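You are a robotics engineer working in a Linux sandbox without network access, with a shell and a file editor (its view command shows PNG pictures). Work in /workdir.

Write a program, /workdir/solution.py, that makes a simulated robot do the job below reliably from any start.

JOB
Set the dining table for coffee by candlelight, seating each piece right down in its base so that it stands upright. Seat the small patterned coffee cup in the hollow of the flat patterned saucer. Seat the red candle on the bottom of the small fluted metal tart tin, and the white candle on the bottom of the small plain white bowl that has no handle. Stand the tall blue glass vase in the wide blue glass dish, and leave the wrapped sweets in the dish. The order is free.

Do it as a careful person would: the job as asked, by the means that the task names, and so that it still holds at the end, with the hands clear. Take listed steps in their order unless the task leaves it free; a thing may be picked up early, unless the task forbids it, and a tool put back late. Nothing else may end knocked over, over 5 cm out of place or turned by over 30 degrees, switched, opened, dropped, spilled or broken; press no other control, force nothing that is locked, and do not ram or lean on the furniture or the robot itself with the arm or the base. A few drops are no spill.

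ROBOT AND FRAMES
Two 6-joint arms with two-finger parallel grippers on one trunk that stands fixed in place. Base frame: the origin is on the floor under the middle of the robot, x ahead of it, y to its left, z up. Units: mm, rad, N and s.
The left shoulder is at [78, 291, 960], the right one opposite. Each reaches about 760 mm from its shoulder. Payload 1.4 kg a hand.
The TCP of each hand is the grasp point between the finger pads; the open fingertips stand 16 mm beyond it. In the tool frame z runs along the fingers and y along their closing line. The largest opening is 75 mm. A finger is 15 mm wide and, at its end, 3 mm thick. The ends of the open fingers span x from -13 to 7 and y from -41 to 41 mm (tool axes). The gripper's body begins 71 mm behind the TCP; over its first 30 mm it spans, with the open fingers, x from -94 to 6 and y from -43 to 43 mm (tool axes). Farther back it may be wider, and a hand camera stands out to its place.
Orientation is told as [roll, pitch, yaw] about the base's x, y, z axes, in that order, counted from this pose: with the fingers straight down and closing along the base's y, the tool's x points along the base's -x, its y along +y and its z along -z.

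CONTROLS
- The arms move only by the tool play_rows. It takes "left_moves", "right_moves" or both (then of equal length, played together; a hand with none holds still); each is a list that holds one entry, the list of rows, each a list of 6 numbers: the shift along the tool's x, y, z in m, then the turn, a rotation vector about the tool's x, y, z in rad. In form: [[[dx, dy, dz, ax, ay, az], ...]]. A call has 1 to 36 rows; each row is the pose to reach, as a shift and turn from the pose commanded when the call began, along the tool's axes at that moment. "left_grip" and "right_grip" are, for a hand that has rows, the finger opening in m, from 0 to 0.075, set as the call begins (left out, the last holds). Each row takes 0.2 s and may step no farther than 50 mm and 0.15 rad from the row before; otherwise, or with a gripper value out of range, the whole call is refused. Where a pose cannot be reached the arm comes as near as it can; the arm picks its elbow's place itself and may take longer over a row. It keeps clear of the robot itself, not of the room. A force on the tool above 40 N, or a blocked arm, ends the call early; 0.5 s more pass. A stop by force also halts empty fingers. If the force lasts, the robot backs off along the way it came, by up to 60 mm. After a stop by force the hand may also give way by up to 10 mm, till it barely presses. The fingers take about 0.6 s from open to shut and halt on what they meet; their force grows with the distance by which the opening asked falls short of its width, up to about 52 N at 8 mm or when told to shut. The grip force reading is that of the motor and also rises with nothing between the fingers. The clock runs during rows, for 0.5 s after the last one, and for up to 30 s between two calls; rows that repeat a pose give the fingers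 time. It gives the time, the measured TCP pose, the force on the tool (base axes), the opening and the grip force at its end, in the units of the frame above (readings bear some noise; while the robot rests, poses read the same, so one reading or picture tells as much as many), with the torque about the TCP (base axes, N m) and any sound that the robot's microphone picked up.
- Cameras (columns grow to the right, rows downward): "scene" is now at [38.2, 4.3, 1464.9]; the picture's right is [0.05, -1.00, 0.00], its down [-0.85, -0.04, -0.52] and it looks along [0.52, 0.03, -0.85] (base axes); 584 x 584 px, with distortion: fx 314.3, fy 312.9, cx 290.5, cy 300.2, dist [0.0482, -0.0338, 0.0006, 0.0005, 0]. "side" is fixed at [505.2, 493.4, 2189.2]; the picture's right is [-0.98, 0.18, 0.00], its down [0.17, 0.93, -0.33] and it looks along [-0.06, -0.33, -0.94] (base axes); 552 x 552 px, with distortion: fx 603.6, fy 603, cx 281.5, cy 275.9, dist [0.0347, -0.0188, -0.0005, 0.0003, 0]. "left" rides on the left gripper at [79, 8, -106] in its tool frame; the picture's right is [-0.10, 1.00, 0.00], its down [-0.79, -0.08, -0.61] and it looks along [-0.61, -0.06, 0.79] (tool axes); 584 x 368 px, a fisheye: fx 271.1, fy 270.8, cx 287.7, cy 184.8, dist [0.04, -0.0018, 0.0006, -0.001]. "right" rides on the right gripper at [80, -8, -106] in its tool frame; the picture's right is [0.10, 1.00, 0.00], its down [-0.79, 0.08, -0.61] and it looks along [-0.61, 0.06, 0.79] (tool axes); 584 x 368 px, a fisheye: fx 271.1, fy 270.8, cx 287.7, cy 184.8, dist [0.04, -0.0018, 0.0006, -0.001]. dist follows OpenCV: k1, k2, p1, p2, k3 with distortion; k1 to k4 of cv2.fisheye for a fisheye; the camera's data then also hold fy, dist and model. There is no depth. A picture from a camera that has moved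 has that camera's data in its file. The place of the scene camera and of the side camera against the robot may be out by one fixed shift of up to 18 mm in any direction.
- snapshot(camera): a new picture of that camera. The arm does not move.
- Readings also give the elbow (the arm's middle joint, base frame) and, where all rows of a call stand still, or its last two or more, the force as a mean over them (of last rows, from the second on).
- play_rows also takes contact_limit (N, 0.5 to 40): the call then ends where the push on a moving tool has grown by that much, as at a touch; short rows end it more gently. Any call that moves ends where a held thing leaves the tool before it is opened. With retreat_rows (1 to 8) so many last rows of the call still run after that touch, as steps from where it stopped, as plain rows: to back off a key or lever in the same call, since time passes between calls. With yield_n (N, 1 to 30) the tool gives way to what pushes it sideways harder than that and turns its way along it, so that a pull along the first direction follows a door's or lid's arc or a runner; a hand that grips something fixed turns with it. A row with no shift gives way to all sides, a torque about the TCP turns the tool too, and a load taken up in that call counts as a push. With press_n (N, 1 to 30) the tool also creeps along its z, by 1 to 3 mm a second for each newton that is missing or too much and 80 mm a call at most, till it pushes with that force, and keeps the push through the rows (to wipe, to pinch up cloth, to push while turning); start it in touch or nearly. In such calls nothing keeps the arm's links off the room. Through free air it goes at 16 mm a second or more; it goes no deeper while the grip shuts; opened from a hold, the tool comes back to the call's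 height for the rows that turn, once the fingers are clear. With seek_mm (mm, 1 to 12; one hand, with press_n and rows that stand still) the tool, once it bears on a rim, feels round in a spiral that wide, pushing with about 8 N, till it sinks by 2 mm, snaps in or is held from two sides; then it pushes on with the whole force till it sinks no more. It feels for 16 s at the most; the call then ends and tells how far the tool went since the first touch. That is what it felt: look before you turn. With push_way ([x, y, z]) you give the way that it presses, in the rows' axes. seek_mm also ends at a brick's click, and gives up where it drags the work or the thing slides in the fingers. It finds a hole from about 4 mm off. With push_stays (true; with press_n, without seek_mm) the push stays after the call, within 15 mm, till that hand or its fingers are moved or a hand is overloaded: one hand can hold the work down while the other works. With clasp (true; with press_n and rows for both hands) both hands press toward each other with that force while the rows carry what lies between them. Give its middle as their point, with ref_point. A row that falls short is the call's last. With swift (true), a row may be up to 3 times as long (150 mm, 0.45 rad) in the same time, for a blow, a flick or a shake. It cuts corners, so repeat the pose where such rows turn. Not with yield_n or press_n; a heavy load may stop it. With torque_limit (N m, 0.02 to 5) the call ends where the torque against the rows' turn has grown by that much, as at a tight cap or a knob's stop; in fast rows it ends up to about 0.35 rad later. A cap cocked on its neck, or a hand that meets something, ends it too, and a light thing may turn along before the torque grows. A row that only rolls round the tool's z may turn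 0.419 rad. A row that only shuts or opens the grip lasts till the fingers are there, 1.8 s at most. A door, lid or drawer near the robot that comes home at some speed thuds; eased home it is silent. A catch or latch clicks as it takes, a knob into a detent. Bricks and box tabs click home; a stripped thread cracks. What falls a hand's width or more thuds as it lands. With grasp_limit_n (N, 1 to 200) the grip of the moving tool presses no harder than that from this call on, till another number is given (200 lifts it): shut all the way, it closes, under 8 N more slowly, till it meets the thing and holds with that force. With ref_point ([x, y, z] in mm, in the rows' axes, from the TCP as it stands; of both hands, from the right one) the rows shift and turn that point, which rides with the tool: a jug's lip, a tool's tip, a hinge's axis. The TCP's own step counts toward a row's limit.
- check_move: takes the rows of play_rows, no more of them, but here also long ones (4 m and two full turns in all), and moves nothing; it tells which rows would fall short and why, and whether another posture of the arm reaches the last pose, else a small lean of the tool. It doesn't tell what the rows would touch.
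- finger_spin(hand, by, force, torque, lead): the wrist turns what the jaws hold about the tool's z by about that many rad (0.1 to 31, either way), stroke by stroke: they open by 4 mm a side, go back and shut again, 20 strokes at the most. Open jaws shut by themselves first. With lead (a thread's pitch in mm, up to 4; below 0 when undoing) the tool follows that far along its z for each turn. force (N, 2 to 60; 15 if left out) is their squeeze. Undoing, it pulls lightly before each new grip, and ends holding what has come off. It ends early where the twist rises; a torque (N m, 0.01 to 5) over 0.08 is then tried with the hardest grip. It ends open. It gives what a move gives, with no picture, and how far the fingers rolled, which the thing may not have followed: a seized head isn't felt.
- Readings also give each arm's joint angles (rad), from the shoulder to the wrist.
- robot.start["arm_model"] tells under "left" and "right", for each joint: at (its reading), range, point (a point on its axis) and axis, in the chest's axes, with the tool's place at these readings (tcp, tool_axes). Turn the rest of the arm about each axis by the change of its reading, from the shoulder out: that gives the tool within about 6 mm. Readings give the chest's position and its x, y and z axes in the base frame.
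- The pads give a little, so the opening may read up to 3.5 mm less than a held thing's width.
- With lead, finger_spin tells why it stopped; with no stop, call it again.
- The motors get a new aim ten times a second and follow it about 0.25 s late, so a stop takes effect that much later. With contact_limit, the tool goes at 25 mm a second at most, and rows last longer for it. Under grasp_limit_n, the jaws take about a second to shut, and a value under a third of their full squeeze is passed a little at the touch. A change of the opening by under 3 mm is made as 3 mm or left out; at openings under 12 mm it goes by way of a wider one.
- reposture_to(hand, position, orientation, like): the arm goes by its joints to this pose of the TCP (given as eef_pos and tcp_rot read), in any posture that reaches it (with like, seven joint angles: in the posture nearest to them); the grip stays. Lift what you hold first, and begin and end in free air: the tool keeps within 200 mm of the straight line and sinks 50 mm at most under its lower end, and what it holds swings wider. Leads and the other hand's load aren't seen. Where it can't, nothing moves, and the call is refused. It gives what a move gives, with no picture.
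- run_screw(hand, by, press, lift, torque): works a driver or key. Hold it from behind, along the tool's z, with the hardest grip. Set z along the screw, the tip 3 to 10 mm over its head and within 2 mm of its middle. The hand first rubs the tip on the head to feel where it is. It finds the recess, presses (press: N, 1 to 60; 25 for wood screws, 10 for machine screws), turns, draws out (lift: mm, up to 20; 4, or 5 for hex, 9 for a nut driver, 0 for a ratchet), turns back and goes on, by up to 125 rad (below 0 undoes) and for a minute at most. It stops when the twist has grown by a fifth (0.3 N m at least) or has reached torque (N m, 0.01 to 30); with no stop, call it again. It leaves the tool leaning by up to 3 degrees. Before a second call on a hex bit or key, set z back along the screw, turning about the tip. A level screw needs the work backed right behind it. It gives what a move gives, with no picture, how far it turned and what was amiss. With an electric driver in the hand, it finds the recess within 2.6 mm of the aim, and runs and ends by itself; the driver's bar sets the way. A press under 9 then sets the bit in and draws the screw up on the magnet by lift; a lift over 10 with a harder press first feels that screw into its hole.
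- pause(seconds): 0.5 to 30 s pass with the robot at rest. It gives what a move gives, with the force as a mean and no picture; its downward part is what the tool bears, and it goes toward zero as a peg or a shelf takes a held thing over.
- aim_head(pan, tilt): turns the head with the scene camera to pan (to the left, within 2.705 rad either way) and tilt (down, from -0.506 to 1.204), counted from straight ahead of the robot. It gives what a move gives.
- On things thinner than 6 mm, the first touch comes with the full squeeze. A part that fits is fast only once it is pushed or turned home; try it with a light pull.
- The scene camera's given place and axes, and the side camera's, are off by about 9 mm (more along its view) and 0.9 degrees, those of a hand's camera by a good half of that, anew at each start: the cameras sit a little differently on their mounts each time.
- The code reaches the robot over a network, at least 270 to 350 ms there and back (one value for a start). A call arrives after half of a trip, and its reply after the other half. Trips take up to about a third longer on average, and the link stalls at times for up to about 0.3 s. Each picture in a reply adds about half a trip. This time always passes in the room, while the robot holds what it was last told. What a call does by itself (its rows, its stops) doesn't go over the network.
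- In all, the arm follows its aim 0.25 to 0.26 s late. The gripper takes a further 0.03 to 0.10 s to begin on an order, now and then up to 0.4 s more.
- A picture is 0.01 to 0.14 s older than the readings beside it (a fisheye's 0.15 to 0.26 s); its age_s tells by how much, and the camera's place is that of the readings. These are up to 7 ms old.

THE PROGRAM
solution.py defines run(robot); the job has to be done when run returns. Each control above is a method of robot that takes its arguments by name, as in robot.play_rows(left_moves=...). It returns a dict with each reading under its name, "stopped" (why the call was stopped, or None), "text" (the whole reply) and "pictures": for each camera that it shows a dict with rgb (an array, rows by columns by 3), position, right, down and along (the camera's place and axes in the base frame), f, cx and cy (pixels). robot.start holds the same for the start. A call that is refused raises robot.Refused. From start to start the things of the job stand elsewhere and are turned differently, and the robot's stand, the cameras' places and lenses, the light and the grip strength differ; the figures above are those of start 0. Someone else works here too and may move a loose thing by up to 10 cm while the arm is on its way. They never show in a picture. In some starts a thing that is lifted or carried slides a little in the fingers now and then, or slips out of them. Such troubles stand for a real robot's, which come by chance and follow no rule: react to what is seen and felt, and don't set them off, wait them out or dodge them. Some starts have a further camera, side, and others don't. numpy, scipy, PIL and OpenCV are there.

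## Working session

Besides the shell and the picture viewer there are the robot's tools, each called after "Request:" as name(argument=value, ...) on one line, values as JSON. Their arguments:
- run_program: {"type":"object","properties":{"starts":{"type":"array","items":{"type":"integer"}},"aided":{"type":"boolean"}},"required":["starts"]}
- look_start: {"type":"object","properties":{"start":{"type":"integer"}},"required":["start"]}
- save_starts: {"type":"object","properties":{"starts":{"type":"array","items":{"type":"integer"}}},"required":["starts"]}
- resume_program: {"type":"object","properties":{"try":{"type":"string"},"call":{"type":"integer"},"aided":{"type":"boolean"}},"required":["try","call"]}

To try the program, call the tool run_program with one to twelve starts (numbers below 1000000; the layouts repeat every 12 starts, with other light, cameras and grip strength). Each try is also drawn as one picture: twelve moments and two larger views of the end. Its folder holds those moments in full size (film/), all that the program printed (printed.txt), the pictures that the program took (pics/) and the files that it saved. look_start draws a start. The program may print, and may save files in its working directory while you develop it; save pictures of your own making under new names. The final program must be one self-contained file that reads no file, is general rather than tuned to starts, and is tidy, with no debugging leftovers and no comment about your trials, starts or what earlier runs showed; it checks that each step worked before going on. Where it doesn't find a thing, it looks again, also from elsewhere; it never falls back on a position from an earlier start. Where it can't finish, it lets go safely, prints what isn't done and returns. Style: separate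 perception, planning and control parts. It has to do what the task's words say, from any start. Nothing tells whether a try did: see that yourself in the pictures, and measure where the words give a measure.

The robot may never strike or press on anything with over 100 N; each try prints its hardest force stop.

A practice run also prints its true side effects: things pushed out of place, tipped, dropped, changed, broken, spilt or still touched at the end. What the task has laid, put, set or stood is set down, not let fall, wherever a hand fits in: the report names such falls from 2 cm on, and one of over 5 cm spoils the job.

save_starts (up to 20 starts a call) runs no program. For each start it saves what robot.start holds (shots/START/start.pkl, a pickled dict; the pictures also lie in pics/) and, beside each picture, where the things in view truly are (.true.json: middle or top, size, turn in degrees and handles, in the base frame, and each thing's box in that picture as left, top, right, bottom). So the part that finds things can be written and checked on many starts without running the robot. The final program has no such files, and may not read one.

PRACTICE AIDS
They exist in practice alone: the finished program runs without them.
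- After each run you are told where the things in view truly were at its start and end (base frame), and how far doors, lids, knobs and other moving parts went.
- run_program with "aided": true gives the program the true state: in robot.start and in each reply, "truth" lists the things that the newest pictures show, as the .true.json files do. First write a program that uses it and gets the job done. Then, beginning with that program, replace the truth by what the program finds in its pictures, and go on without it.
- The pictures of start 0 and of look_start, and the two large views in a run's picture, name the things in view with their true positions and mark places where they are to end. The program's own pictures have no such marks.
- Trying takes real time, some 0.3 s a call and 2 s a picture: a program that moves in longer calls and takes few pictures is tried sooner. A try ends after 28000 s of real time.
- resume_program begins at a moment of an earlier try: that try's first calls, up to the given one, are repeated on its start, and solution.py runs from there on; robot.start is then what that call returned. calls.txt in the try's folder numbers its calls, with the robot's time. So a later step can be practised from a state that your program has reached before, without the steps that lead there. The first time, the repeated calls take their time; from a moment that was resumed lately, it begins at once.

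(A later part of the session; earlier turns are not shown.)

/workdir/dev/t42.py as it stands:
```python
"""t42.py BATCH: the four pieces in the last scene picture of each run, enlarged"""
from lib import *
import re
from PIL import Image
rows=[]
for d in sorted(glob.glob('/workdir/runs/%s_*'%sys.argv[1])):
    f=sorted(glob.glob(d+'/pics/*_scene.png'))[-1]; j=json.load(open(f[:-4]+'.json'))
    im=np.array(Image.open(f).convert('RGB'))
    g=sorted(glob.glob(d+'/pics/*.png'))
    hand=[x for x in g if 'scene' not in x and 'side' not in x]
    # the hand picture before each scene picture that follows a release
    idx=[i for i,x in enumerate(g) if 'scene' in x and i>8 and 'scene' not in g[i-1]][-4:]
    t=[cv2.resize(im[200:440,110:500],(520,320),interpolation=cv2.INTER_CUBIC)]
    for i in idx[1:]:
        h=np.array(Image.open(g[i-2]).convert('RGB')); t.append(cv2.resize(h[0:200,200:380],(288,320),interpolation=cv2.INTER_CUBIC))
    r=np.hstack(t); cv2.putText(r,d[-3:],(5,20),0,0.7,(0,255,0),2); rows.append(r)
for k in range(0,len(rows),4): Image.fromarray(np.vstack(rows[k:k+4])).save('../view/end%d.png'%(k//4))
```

View /workdir/view/end0.png

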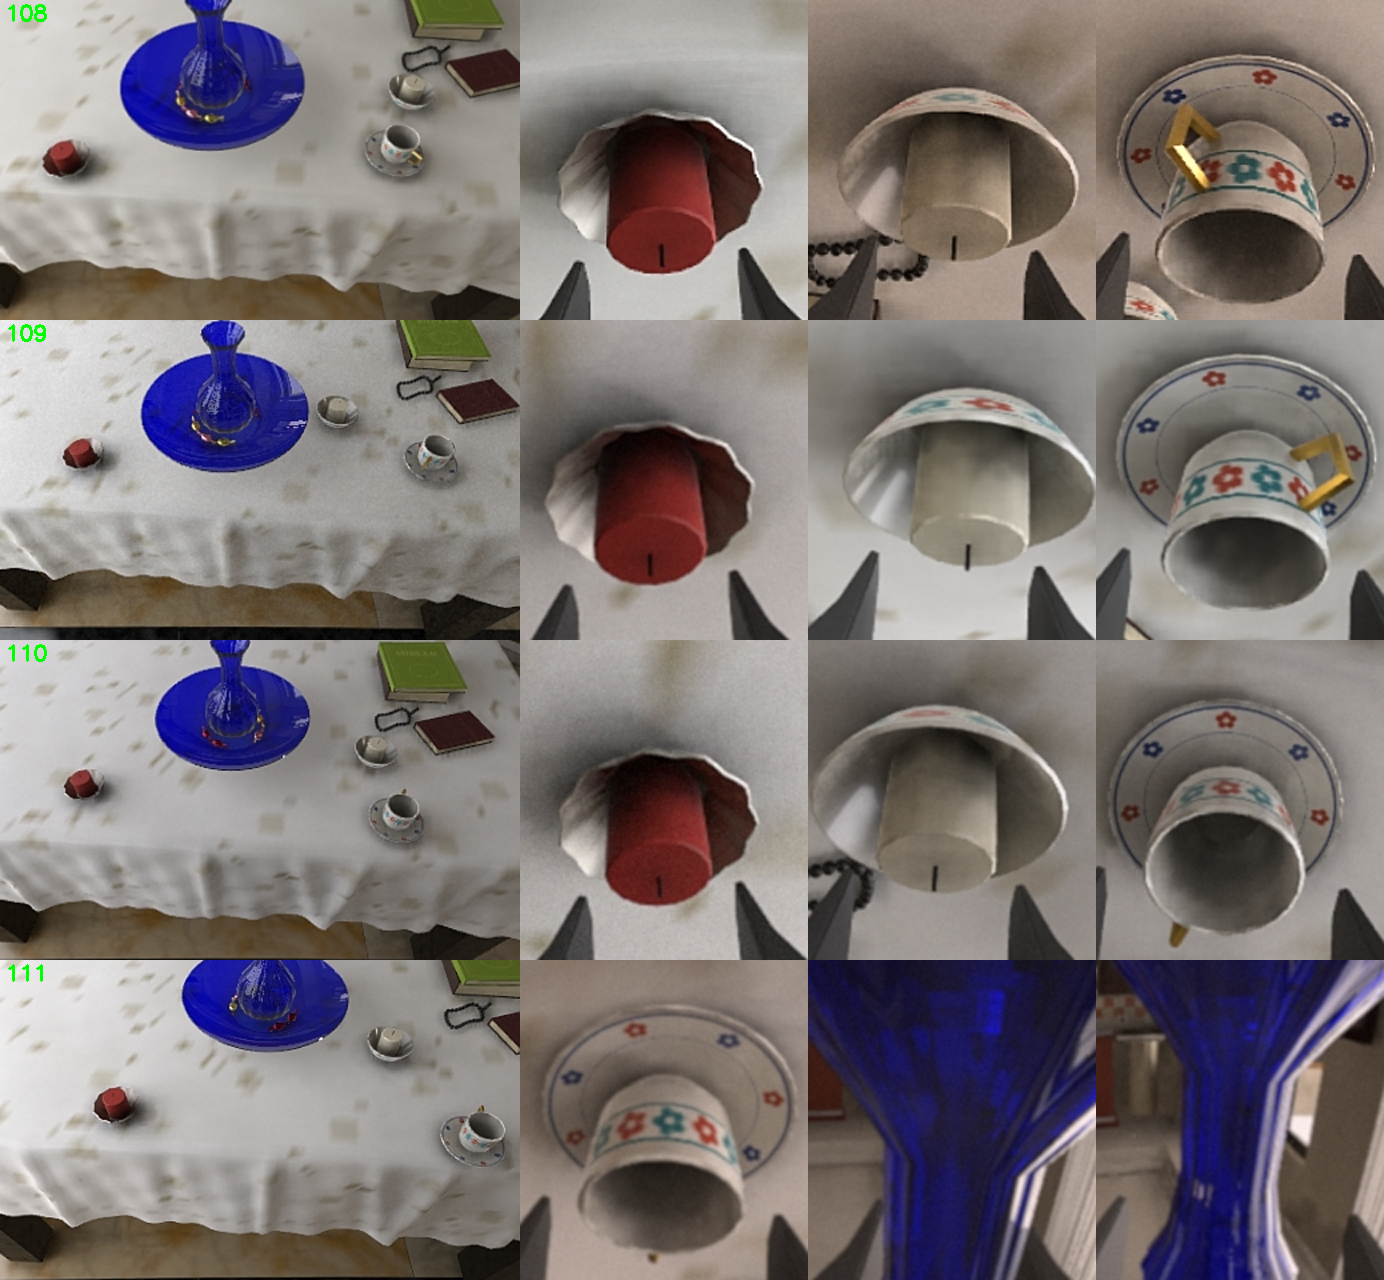

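View /workdir/view/end1.png

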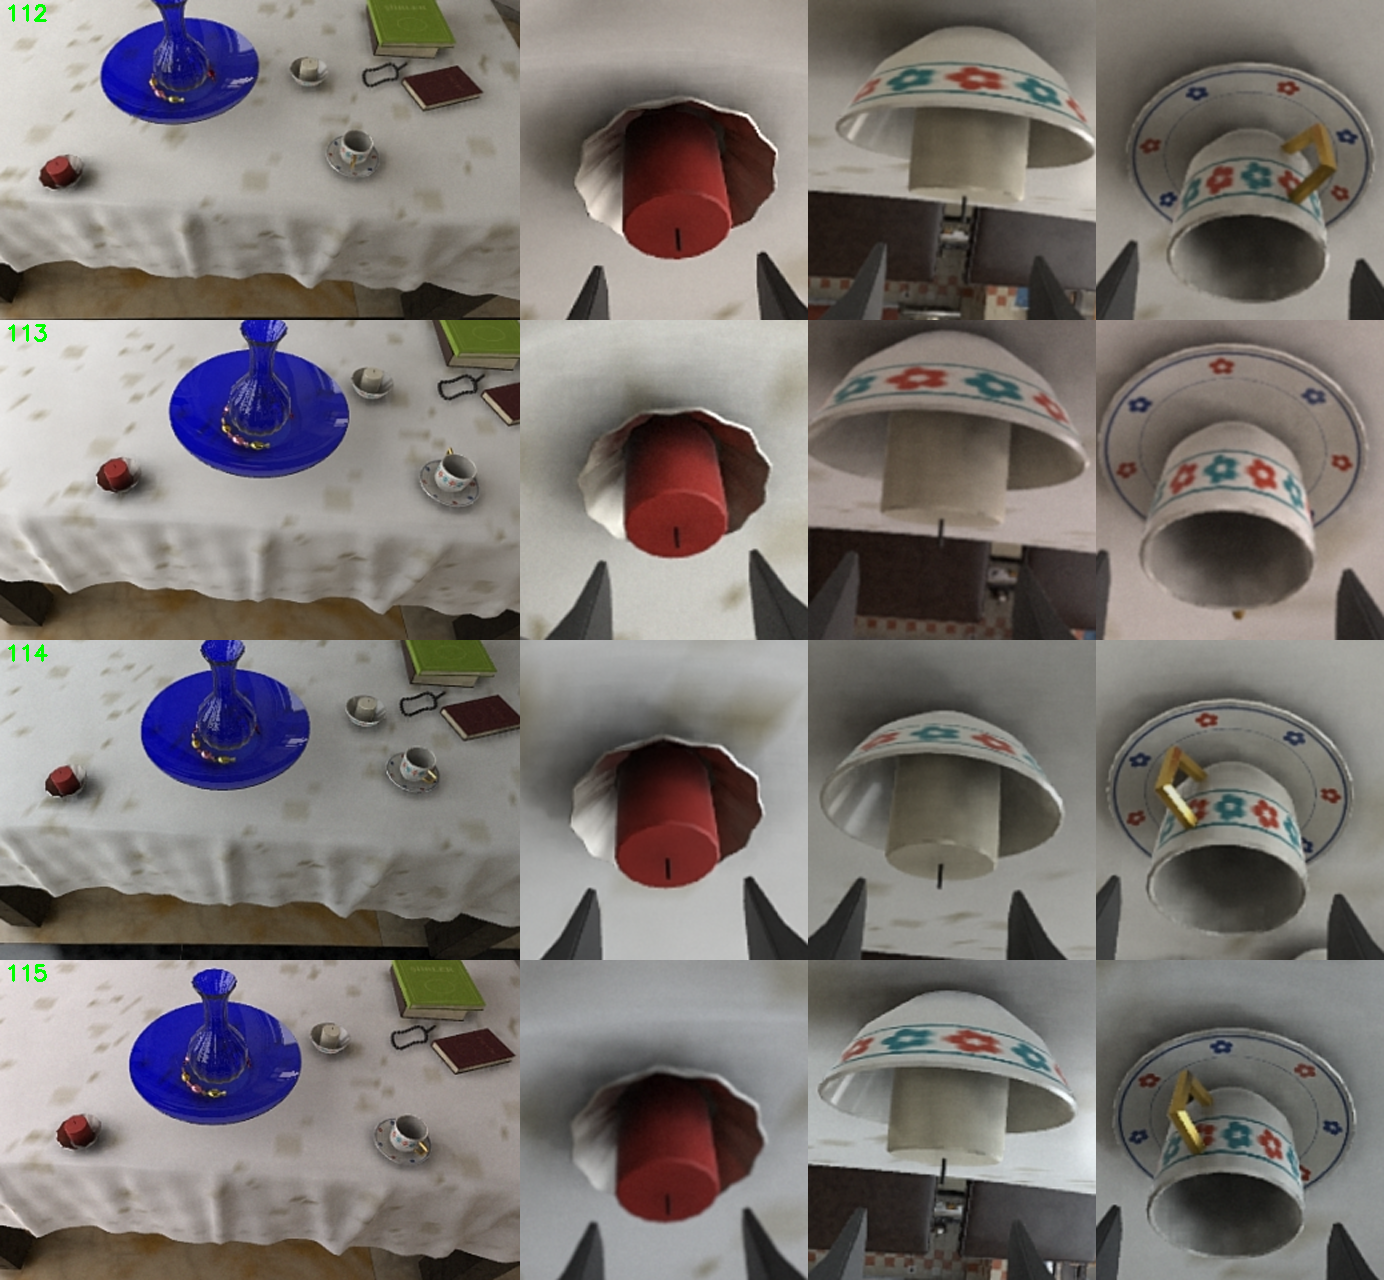

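View /workdir/view/end2.png

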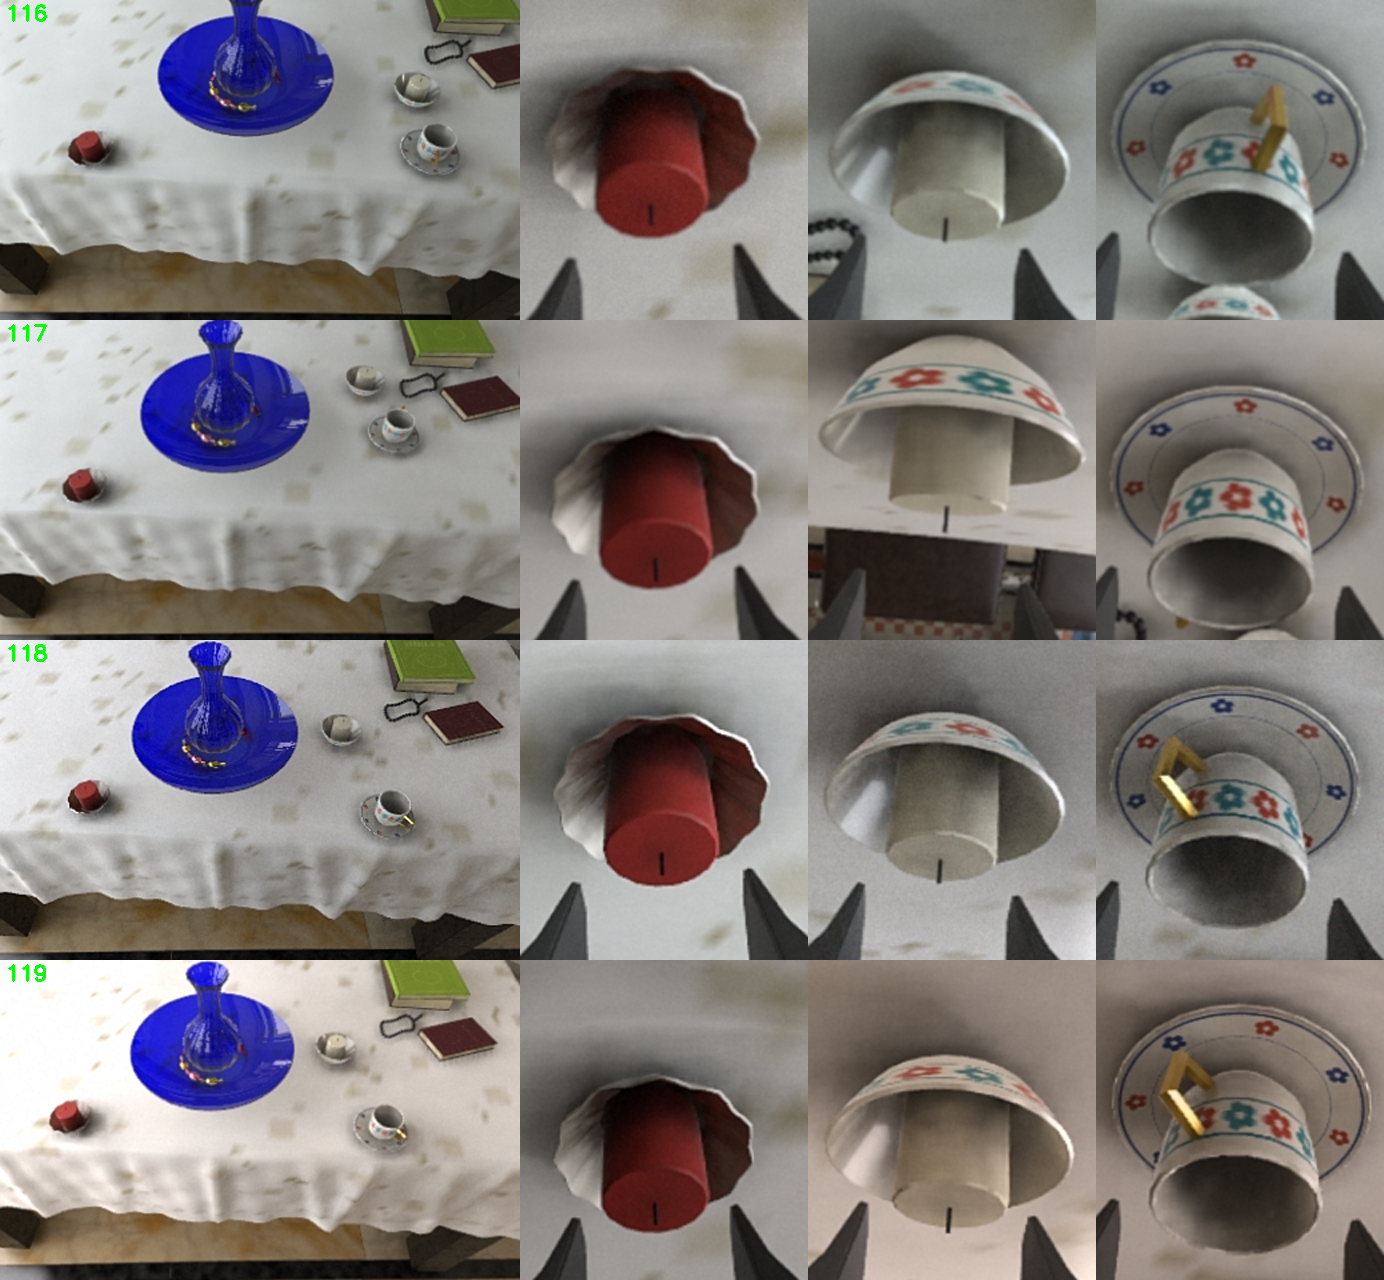

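Request:
run_program(starts=[1200,2401,3602,4803,6004,7205,8406,9607,10808,12009,13210,14411])

```text
start 1200: the program ran to its end; ended at 245 s after 120 calls; force stops 0; side effects: none; picture: runs/019_start1200/film.png
truly, at the start (base frame, mm): votive candle middle [518.0, -375.0, 839.0], turned 74.0 degrees; grounds cup top [627.0, -339.0, 825.0], turned 157.0 degrees; coffee cup middle [470.0, -160.0, 843.0], turned -90.0 degrees; coffee saucer top [490.0, -280.0, 822.0], turned -90.0 degrees; votive candle middle [488.0, 400.0, 839.0], turned 100.0 degrees; tart tin top [470.0, 300.0, 820.0], turned -90.0 degrees; blue glass vase middle [636.0, 422.0, 931.0], turned 76.0 degrees; blue dish top [640.0, 50.0, 822.0], turned -90.0 degrees; tart tin middle [470.0, 300.0, 830.0], turned -90.0 degrees; coffee saucer middle [490.0, -280.0, 825.0], turned -90.0 degrees; wrapped sweet middle [571.0, 52.0, 829.0], turned -92.0 degrees; wrapped sweet middle [584.0, 90.0, 829.0], turned -126.0 degrees; wrapped sweet middle [616.0, 115.0, 829.0], turned -160.0 degrees; blue glass dish middle [640.0, 50.0, 846.0], turned -90.0 degrees; grounds cup middle [627.0, -339.0, 835.0], turned 157.0 degrees; wrapped sweet middle [675.0, 110.0, 829.0], turned 150.0 degrees
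truly, at the end (base frame, mm): votive candle middle [625.0, -341.0, 848.0], turned 88.0 degrees; grounds cup top [627.0, -339.0, 825.0], turned 156.0 degrees; coffee cup middle [481.0, -286.0, 849.0], turned -148.0 degrees; coffee saucer top [490.0, -280.0, 822.0], turned -90.0 degrees; votive candle middle [469.0, 296.0, 843.0], turned 87.0 degrees; tart tin top [470.0, 298.0, 820.0], turned -90.0 degrees; blue glass vase middle [641.0, 50.0, 937.0], turned 30.0 degrees; blue dish top [640.0, 50.0, 822.0], turned -90.0 degrees; tart tin middle [470.0, 298.0, 829.0], turned -90.0 degrees; coffee saucer middle [490.0, -280.0, 825.0], turned -90.0 degrees
The vase is seated in the dish.
The red candle is seated in the tin.
The white candle is seated in the bowl.
The cup is seated in the saucer.

start 2401: the program ran to its end; ended at 287 s after 148 calls; force stops 0; side effects: none; picture: runs/019_start2401/film.png
truly, at the start (base frame, mm): votive candle middle [420.0, -479.0, 839.0], turned -171.0 degrees; grounds cup top [646.0, -195.0, 825.0], turned 169.0 degrees; coffee cup middle [483.0, -234.0, 843.0], turned 124.0 degrees; coffee saucer top [522.0, -368.0, 822.0], turned -79.0 degrees; votive candle middle [577.0, 460.0, 839.0], turned -27.0 degrees; tart tin top [531.0, 334.0, 820.0], turned 78.0 degrees; blue glass vase middle [681.0, 333.0, 931.0], turned 148.0 degrees; blue dish top [640.0, 50.0, 822.0], turned -90.0 degrees; coffee saucer middle [522.0, -368.0, 825.0], turned -79.0 degrees; wrapped sweet middle [571.0, 52.0, 829.0], turned -92.0 degrees; wrapped sweet middle [584.0, 91.0, 829.0], turned -126.0 degrees; tart tin middle [531.0, 334.0, 830.0], turned 78.0 degrees; wrapped sweet middle [616.0, 115.0, 829.0],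 turned -160.0 degrees; blue glass dish middle [640.0, 50.0, 846.0], turned -90.0 degrees
truly, at the end (base frame, mm): votive candle middle [645.0, -194.0, 848.0], turned -152.0 degrees; grounds cup top [646.0, -195.0, 825.0], turned 169.0 degrees; coffee cup middle [514.0, -362.0, 849.0], turned 137.0 degrees; coffee saucer top [522.0, -368.0, 822.0], turned -79.0 degrees; votive candle middle [529.0, 334.0, 843.0], turned -41.0 degrees; tart tin top [531.0, 334.0, 820.0], turned 79.0 degrees; blue glass vase middle [642.0, 51.0, 937.0], turned 123.0 degrees; blue dish top [640.0, 50.0, 822.0], turned -90.0 degrees; coffee saucer middle [522.0, -368.0, 825.0], turned -79.0 degrees; tart tin middle [531.0, 334.0, 829.0], turned 79.0 degrees
white candle: its place is out of reach
The vase is seated in the dish.
The red candle is seated in the tin.
The white candle is seated in the bowl.
The cup is seated in the saucer.

start 3602: the program ran to its end; ended at 268 s after 136 calls; force stops 0; side effects: none; picture: runs/019_start3602/film.png
truly, at the start (base frame, mm): votive candle middle [543.0, -413.0, 839.0], turned -41.0 degrees; grounds cup top [622.0, -275.0, 825.0], turned 88.0 degrees; coffee cup middle [459.0, -129.0, 843.0], turned 2.0 degrees; coffee saucer top [456.0, -283.0, 822.0], turned 96.0 degrees; votive candle middle [465.0, 460.0, 839.0], turned -31.0 degrees; tart tin top [536.0, 344.0, 820.0], turned 96.0 degrees; blue glass vase middle [612.0, 498.0, 931.0], turned 50.0 degrees; blue dish top [723.0, 39.0, 822.0], turned 90.0 degrees; coffee saucer middle [456.0, -283.0, 825.0], turned 96.0 degrees; tart tin middle [536.0, 344.0, 830.0], turned 96.0 degrees; wrapped sweet middle [663.0, 73.0, 829.0], turned -120.0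 degrees; grounds cup middle [622.0, -275.0, 835.0], turned 88.0 degrees; wrapped sweet middle [694.0, 101.0, 829.0], turned -155.0 degrees
truly, at the end (base frame, mm): votive candle middle [622.0, -275.0, 848.0], turned -25.0 degrees; grounds cup top [622.0, -275.0, 825.0], turned 88.0 degrees; coffee cup middle [466.0, -285.0, 849.0], turned -10.0 degrees; coffee saucer top [456.0, -283.0, 822.0], turned 96.0 degrees; votive candle middle [536.0, 343.0, 843.0], turned -40.0 degrees; tart tin top [536.0, 344.0, 820.0], turned 96.0 degrees; blue glass vase middle [725.0, 39.0, 937.0], turned 3.0 degrees; blue dish top [723.0, 39.0, 822.0], turned 90.0 degrees; coffee saucer middle [456.0, -283.0, 825.0], turned 96.0 degrees; tart tin middle [536.0, 344.0, 829.0], turned 96.0 degrees
red candle: it has slid in the fingers and is taken anew
The vase is seated in the dish.
The red candle is seated in the tin.
The white candle is seated in the bowl.
The cup is seated in the saucer.

start 4803: the program ran to its end; ended at 313 s after 152 calls; force stops 0; side effects: none; picture: runs/019_start4803/film.png
truly, at the start (base frame, mm): votive candle middle [501.0, -536.0, 839.0], turned 66.0 degrees; grounds cup top [641.0, -306.0, 825.0], turned -15.0 degrees; coffee cup middle [485.0, -276.0, 843.0], turned 4.0 degrees; coffee saucer top [423.0, -403.0, 822.0], turned -85.0 degrees; votive candle middle [486.0, 419.0, 839.0], turned 127.0 degrees; tart tin top [495.0, 218.0, 820.0], turned 58.0 degrees; blue glass vase middle [691.0, 270.0, 931.0], turned 61.0 degrees; blue dish top [772.0, -60.0, 822.0], turned -180.0 degrees; coffee saucer middle [423.0, -403.0, 825.0], turned -85.0 degrees; tart tin middle [495.0, 218.0, 830.0], turned 58.0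 degrees
truly, at the end (base frame, mm): votive candle middle [641.0, -306.0, 848.0], turned 103.0 degrees; grounds cup top [641.0, -306.0, 825.0], turned -15.0 degrees; coffee cup middle [434.0, -406.0, 849.0], turned -15.0 degrees; coffee saucer top [423.0, -403.0, 822.0], turned -85.0 degrees; votive candle middle [497.0, 217.0, 843.0], turned 93.0 degrees; tart tin top [495.0, 218.0, 820.0], turned 58.0 degrees; blue glass vase middle [770.0, -58.0, 937.0], turned 63.0 degrees; blue dish top [772.0, -60.0, 822.0], turned -180.0 degrees; coffee saucer middle [423.0, -403.0, 825.0], turned -85.0 degrees; tart tin middle [495.0, 218.0, 829.0], turned 58.0 degrees
vase: it is no longer where it was
The vase is seated in the dish.
The red candle is seated in the tin.
The white candle is seated in the bowl.
The cup is seated in the saucer.

start 6004: the program ran to its end; ended at 245 s after 117 calls; force stops 0; side effects: none; picture: runs/019_start6004/film.png
truly, at the start (base frame, mm): votive candle middle [549.0, -409.0, 839.0], turned -94.0 degrees; grounds cup top [737.0, -174.0, 825.0], turned -168.0 degrees; coffee cup middle [441.0, -11.0, 843.0], turned 170.0 degrees; coffee saucer top [506.0, -237.0, 822.0], turned -94.0 degrees; votive candle middle [505.0, 509.0, 839.0], turned -112.0 degrees; tart tin top [463.0, 326.0, 820.0], turned -6.0 degrees; blue glass vase middle [636.0, 512.0, 931.0], turned -43.0 degrees; blue dish top [731.0, 121.0, 822.0], turned -101.0 degrees; tart tin middle [463.0, 326.0, 830.0], turned -6.0 degrees; coffee saucer middle [506.0, -237.0, 825.0], turned -94.0 degrees; wrapped sweet middle [664.0, 136.0, 829.0], turned -103.0 degrees; wrapped sweet middle [684.0, 171.0, 829.0], turned -137.0 degrees
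truly, at the end (base frame, mm): votive candle middle [736.0, -175.0, 848.0], turned -70.0 degrees; grounds cup top [737.0, -174.0, 825.0], turned -168.0 degrees; coffee cup middle [498.0, -234.0, 849.0], turned 163.0 degrees; coffee saucer top [506.0, -237.0, 822.0], turned -94.0 degrees; votive candle middle [463.0, 324.0, 843.0], turned -133.0 degrees; tart tin top [463.0, 326.0, 820.0], turned -6.0 degrees; blue glass vase middle [737.0, 129.0, 937.0], turned -78.0 degrees; blue dish top [731.0, 121.0, 822.0], turned -101.0 degrees; tart tin middle [463.0, 326.0, 829.0], turned -6.0 degrees; coffee saucer middle [506.0, -237.0, 825.0], turned -94.0 degrees
The vase is seated in the dish.
The red candle is seated in the tin.
The white candle is seated in the bowl.
The cup is seated in the saucer.

start 7205: the program ran to its end; ended at 287 s after 139 calls; force stops 0; side effects: none; picture: runs/019_start7205/film.png
truly, at the start (base frame, mm): votive candle middle [595.0, -465.0, 839.0], turned -177.0 degrees; grounds cup top [737.0, -300.0, 825.0], turned -167.0 degrees; coffee cup middle [467.0, -277.0, 843.0], turned 11.0 degrees; coffee saucer top [484.0, -395.0, 822.0], turned 177.0 degrees; votive candle middle [482.0, 389.0, 839.0], turned -22.0 degrees; tart tin top [491.0, 208.0, 820.0], turned 92.0 degrees; blue glass vase middle [689.0, 229.0, 931.0], turned -153.0 degrees; blue dish top [640.0, -50.0, 822.0], turned -90.0 degrees; tart tin middle [491.0, 208.0, 830.0], turned 92.0 degrees; coffee saucer middle [484.0, -395.0, 825.0], turned 177.0 degrees
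truly, at the end (base frame, mm): votive candle middle [740.0, -299.0, 848.0], turned 170.0 degrees; grounds cup top [737.0, -300.0, 825.0], turned -167.0 degrees; coffee cup middle [497.0, -394.0, 849.0], turned 5.0 degrees; coffee saucer top [484.0, -395.0, 822.0], turned 177.0 degrees; votive candle middle [490.0, 207.0, 843.0], turned -46.0 degrees; tart tin top [491.0, 208.0, 820.0], turned 92.0 degrees; blue glass vase middle [641.0, -51.0, 937.0], turned -178.0 degrees; blue dish top [640.0, -50.0, 822.0], turned -90.0 degrees; coffee saucer middle [484.0, -395.0, 825.0], turned 177.0 degrees; tart tin middle [491.0, 208.0, 829.0], turned 92.0 degrees
white candle: it has slid in the fingers and is taken anew
The vase is seated in the dish.
The red candle is seated in the tin.
The white candle is seated in the bowl.
The cup is seated in the saucer.

start 8406: the program ran to its end; ended at 298 s after 148 calls; force stops 0; side effects: none; picture: runs/019_start8406/film.png
truly, at the start (base frame, mm): votive candle middle [474.0, -526.0, 839.0], turned -148.0 degrees; grounds cup top [701.0, -262.0, 825.0], turned 113.0 degrees; coffee cup middle [470.0, -160.0, 843.0], turned -90.0 degrees; coffee saucer top [540.0, -331.0, 822.0], turned -79.0 degrees; votive candle middle [583.0, 487.0, 839.0], turned -55.0 degrees; tart tin top [506.0, 361.0, 820.0], turned -115.0 degrees; blue glass vase middle [723.0, 318.0, 931.0], turned -166.0 degrees; blue dish top [640.0, 50.0, 822.0], turned -90.0 degrees; wrapped sweet middle [571.0, 52.0, 829.0], turned -92.0 degrees; coffee saucer middle [540.0, -331.0, 825.0], turned -79.0 degrees; wrapped sweet middle [584.0, 90.0, 829.0], turned -126.0 degrees; wrapped sweet middle [616.0, 115.0, 829.0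], turned -160.0 degrees; blue glass dish middle [640.0, 50.0, 846.0], turned -90.0 degrees; tart tin middle [506.0, 361.0, 830.0], turned -115.0 degrees
truly, at the end (base frame, mm): votive candle middle [703.0, -262.0, 848.0], turned -111.0 degrees; grounds cup top [701.0, -262.0, 825.0], turned 113.0 degrees; coffee cup middle [531.0, -336.0, 849.0], turned -155.0 degrees; coffee saucer top [540.0, -331.0, 822.0], turned -79.0 degrees; votive candle middle [509.0, 359.0, 843.0], turned -68.0 degrees; tart tin top [508.0, 361.0, 820.0], turned -117.0 degrees; blue glass vase middle [642.0, 48.0, 937.0], turned 168.0 degrees; blue dish top [640.0, 50.0, 822.0], turned -90.0 degrees; tart tin middle [508.0, 361.0, 829.0], turned -117.0 degrees; coffee saucer middle [540.0, -331.0, 825.0], turned -79.0 degrees
white candle: it has slid in the fingers and is taken anew
The vase is seated in the dish.
The red candle is seated in the tin.
The white candle is seated in the bowl.
The cup is seated in the saucer.

start 9607: the program ran to its end; ended at 242 s after 118 calls; force stops 0; side effects: none; picture: runs/019_start9607/film.png
truly, at the start (base frame, mm): votive candle middle [538.0, -423.0, 839.0], turned -6.0 degrees; grounds cup top [721.0, -204.0, 825.0], turned -126.0 degrees; coffee cup middle [470.0, -160.0, 843.0], turned -90.0 degrees; coffee saucer top [457.0, -304.0, 822.0], turned -125.0 degrees; votive candle middle [488.0, 385.0, 839.0], turned 1.0 degrees; tart tin top [470.0, 300.0, 820.0], turned -90.0 degrees; blue glass vase middle [657.0, 398.0, 931.0], turned 142.0 degrees; blue dish top [640.0, 50.0, 822.0], turned -90.0 degrees; coffee saucer middle [457.0, -304.0, 825.0], turned -125.0 degrees; tart tin middle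 [470.0, 300.0, 830.0], turned -90.0 degrees; wrapped sweet middle [571.0, 52.0, 829.0], turned -92.0 degrees; wrapped sweet middle [584.0, 90.0, 829.0], turned -126.0 degrees; wrapped sweet middle [616.0, 115.0, 829.0], turned -160.0 degrees; blue glass dish middle [640.0, 50.0, 846.0], turned -90.0 degrees
truly, at the end (base frame, mm): votive candle middle [718.0, -205.0, 848.0], turned 18.0 degrees; grounds cup top [721.0, -204.0, 825.0], turned -126.0 degrees; coffee cup middle [450.0, -310.0, 849.0], turned -152.0 degrees; coffee saucer top [457.0, -304.0, 822.0], turned -125.0 degrees; votive candle middle [472.0, 297.0, 843.0], turned -32.0 degrees; tart tin top [472.0, 299.0, 820.0], turned -92.0 degrees; blue glass vase middle [647.0, 61.0, 937.0], turned 86.0 degrees; blue dish top [640.0, 50.0, 822.0], turned -90.0 degrees; coffee saucer middle [457.0, -304.0, 825.0], turned -125.0 degrees; tart tin middle [472.0, 299.0, 829.0], turned -92.0 degrees
The vase is seated in the dish.
The red candle is seated in the tin.
The white candle is seated in the bowl.
The cup is seated in the saucer.

start 10808: the program ran to its end; ended at 240 s after 117 calls; force stops 0; side effects: none; picture: runs/019_start10808/film.png
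truly, at the start (base frame, mm): votive candle middle [581.0, -442.0, 839.0], turned 15.0 degrees; grounds cup top [656.0, -345.0, 825.0], turned 93.0 degrees; coffee cup middle [558.0, -229.0, 843.0], turned 177.0 degrees; coffee saucer top [513.0, -339.0, 822.0], turned 87.0 degrees; votive candle middle [590.0, 445.0, 839.0], turned 63.0 degrees; tart tin top [509.0, 283.0, 820.0], turned -85.0 degrees; blue glass vase middle [735.0, 389.0, 931.0], turned 72.0 degrees; blue dish top [690.0, 0.0, 822.0], turned -90.0 degrees; coffee saucer middle [513.0, -339.0, 825.0], turned 87.0 degrees; tart tin middle [509.0, 283.0, 830.0], turned -85.0 degrees; wrapped sweet middle [621.0, 2.0, 829.0], turned -92.0 degrees; wrapped sweet middle [634.0, 40.0, 829.0], turned -126.0 degrees
truly, at the end (base frame, mm): votive candle middle [658.0, -345.0, 848.0], turned 26.0 degrees; grounds cup top [656.0, -345.0, 825.0], turned 93.0 degrees; coffee cup middle [505.0, -337.0, 849.0], turned 163.0 degrees; coffee saucer top [513.0, -339.0, 822.0], turned 87.0 degrees; votive candle middle [509.0, 279.0, 843.0], turned 44.0 degrees; tart tin top [510.0, 281.0, 820.0], turned -86.0 degrees; blue glass vase middle [694.0, -2.0, 937.0], turned 39.0 degrees; blue dish top [690.0, 0.0, 822.0], turned -90.0 degrees; coffee saucer middle [513.0, -339.0, 825.0], turned 87.0 degrees; tart tin middle [510.0, 281.0, 829.0], turned -86.0 degrees
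The vase is seated in the dish.
The red candle is seated in the tin.
The white candle is seated in the bowl.
The cup is seated in the saucer.

start 12009: the program ran to its end; ended at 227 s after 114 calls; force stops 0; side effects: none; picture: runs/019_start12009/film.png
truly, at the start (base frame, mm): votive candle middle [501.0, -493.0, 839.0], turned -130.0 degrees; grounds cup top [742.0, -268.0, 825.0], turned 97.0 degrees; coffee cup middle [494.0, -180.0, 843.0], turned -7.0 degrees; coffee saucer top [592.0, -304.0, 822.0], turned 91.0 degrees; votive candle middle [492.0, 391.0, 839.0], turned 9.0 degrees; tart tin top [459.0, 314.0, 820.0], turned 177.0 degrees; blue glass vase middle [626.0, 378.0, 931.0], turned -55.0 degrees; blue dish top [640.0, 50.0, 822.0], turned -90.0 degrees; tart tin middle [459.0, 314.0, 830.0], turned 177.0 degrees; wrapped sweet middle [571.0, 52.0, 829.0], turned -92.0 degrees; wrapped sweet middle [584.0, 90.0, 829.0], turned -126.0 degrees; wrapped sweet middle [616.0, 115.0, 829.0], turned -160.0 degrees; coffee saucer middle [592.0, -304.0, 825.0], turned 91.0 degrees; blue glass dish middle [640.0, 50.0, 846.0], turned -90.0 degrees
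truly, at the end (base frame, mm): votive candle middle [741.0, -268.0, 848.0], turned -103.0 degrees; grounds cup top [742.0, -268.0, 825.0], turned 97.0 degrees; coffee cup middle [598.0, -310.0, 849.0], turned -23.0 degrees; coffee saucer top [592.0, -304.0, 822.0], turned 91.0 degrees; votive candle middle [458.0, 313.0, 843.0], turned -11.0 degrees; tart tin top [460.0, 314.0, 820.0], turned 177.0 degrees; blue glass vase middle [643.0, 49.0, 937.0], turned -96.0 degrees; blue dish top [640.0, 50.0, 822.0], turned -90.0 degrees; tart tin middle [460.0, 314.0, 829.0], turned 177.0 degrees; coffee saucer middle [592.0, -304.0, 825.0], turned 91.0 degrees
The vase is seated in the dish.
The red candle is seated in the tin.
The white candle is seated in the bowl.
The cup is seated in the saucer.

start 13210: the program ran to its end; ended at 230 s after 113 calls; force stops 0; side effects: none; picture: runs/019_start13210/film.png
truly, at the start (base frame, mm): votive candle middle [566.0, -474.0, 839.0], turned 109.0 degrees; grounds cup top [657.0, -230.0, 825.0], turned 179.0 degrees; coffee cup middle [470.0, -160.0, 843.0], turned -90.0 degrees; coffee saucer top [439.0, -285.0, 822.0], turned -123.0 degrees; votive candle middle [477.0, 386.0, 839.0], turned -46.0 degrees; tart tin top [480.0, 293.0, 820.0], turned 70.0 degrees; blue glass vase middle [633.0, 380.0, 931.0], turned 32.0 degrees; blue dish top [640.0, 50.0, 822.0], turned -90.0 degrees; coffee saucer middle [439.0, -285.0, 825.0], turned -123.0 degrees; tart tin middle [480.0, 293.0, 830.0], turned 70.0 degrees; wrapped sweet middle [571.0, 52.0, 829.0], turned -92.0 degrees; wrapped sweet middle [584.0, 90.0, 829.0], turned -126.0 degrees; wrapped sweet middle [616.0, 115.0, 829.0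], turned -160.0 degrees; blue glass dish middle [640.0, 50.0, 846.0], turned -90.0 degrees
truly, at the end (base frame, mm): votive candle middle [658.0, -230.0, 848.0], turned 140.0 degrees; grounds cup top [657.0, -230.0, 825.0], turned 179.0 degrees; coffee cup middle [431.0, -290.0, 849.0], turned -149.0 degrees; coffee saucer top [439.0, -285.0, 822.0], turned -123.0 degrees; votive candle middle [480.0, 291.0, 843.0], turned -78.0 degrees; tart tin top [480.0, 292.0, 820.0], turned 70.0 degrees; blue glass vase middle [648.0, 53.0, 937.0], turned -10.0 degrees; blue dish top [640.0, 50.0, 822.0], turned -90.0 degrees; coffee saucer middle [439.0, -285.0, 825.0], turned -123.0 degrees; tart tin middle [480.0, 292.0, 829.0], turned 70.0 degrees
The vase is seated in the dish.
The red candle is seated in the tin.
The white candle is seated in the bowl.
The cup is seated in the saucer.

start 14411: the program ran to its end; ended at 227 s after 114 calls; force stops 0; side effects: none; picture: runs/019_start14411/film.png
truly, at the start (base frame, mm): votive candle middle [411.0, -499.0, 839.0], turned 121.0 degrees; grounds cup top [653.0, -227.0, 825.0], turned 49.0 degrees; coffee cup middle [470.0, -160.0, 843.0], turned -90.0 degrees; coffee saucer top [446.0, -285.0, 822.0], turned 86.0 degrees; votive candle middle [502.0, 423.0, 839.0], turned 129.0 degrees; tart tin top [473.0, 325.0, 820.0], turned -6.0 degrees; blue glass vase middle [664.0, 427.0, 931.0], turned -78.0 degrees; blue dish top [640.0, 50.0, 822.0], turned -90.0 degrees; coffee saucer middle [446.0, -285.0, 825.0], turned 86.0 degrees; tart tin middle [473.0, 325.0, 830.0], turned -6.0 degrees; wrapped sweet middle [571.0, 52.0, 829.0], turned -92.0 degrees; wrapped sweet middle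 [584.0, 91.0, 829.0], turned -126.0 degrees; wrapped sweet middle [616.0, 115.0, 829.0], turned -160.0 degrees; blue glass dish middle [640.0, 50.0, 846.0], turned -90.0 degrees
truly, at the end (base frame, mm): votive candle middle [651.0, -227.0, 848.0], turned 158.0 degrees; grounds cup top [653.0, -227.0, 825.0], turned 49.0 degrees; coffee cup middle [436.0, -291.0, 849.0], turned -149.0 degrees; coffee saucer top [446.0, -285.0, 822.0], turned 86.0 degrees; votive candle middle [473.0, 324.0, 843.0], turned 116.0 degrees; tart tin top [474.0, 325.0, 820.0], turned -6.0 degrees; blue glass vase middle [642.0, 48.0, 937.0], turned -113.0 degrees; blue dish top [640.0, 50.0, 822.0], turned -90.0 degrees; tart tin middle [474.0, 325.0, 829.0], turned -6.0 degrees; coffee saucer middle [446.0, -285.0, 825.0], turned 86.0 degrees
The vase is seated in the dish.
The red candle is seated in the tin.
The white candle is seated in the bowl.
The cup is seated in the saucer.
```

```bash
cd /workdir/dev; python3 t42.py 019; ls -la /workdir/view/end*.png; wc -l /workdir/solution.py; ls -la /workdir/solution.py
```

```text
-rw-r--r-- 1 agent agent 1955323 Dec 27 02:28 /workdir/view/end0.png
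-rw-r--r-- 1 agent agent 1949238 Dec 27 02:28 /workdir/view/end1.png
-rw-r--r-- 1 agent agent 2000656 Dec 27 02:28 /workdir/view/end2.png
2046 /workdir/solution.py
-rw-r--r-- 1 agent agent 101550 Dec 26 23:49 /workdir/solution.py
```

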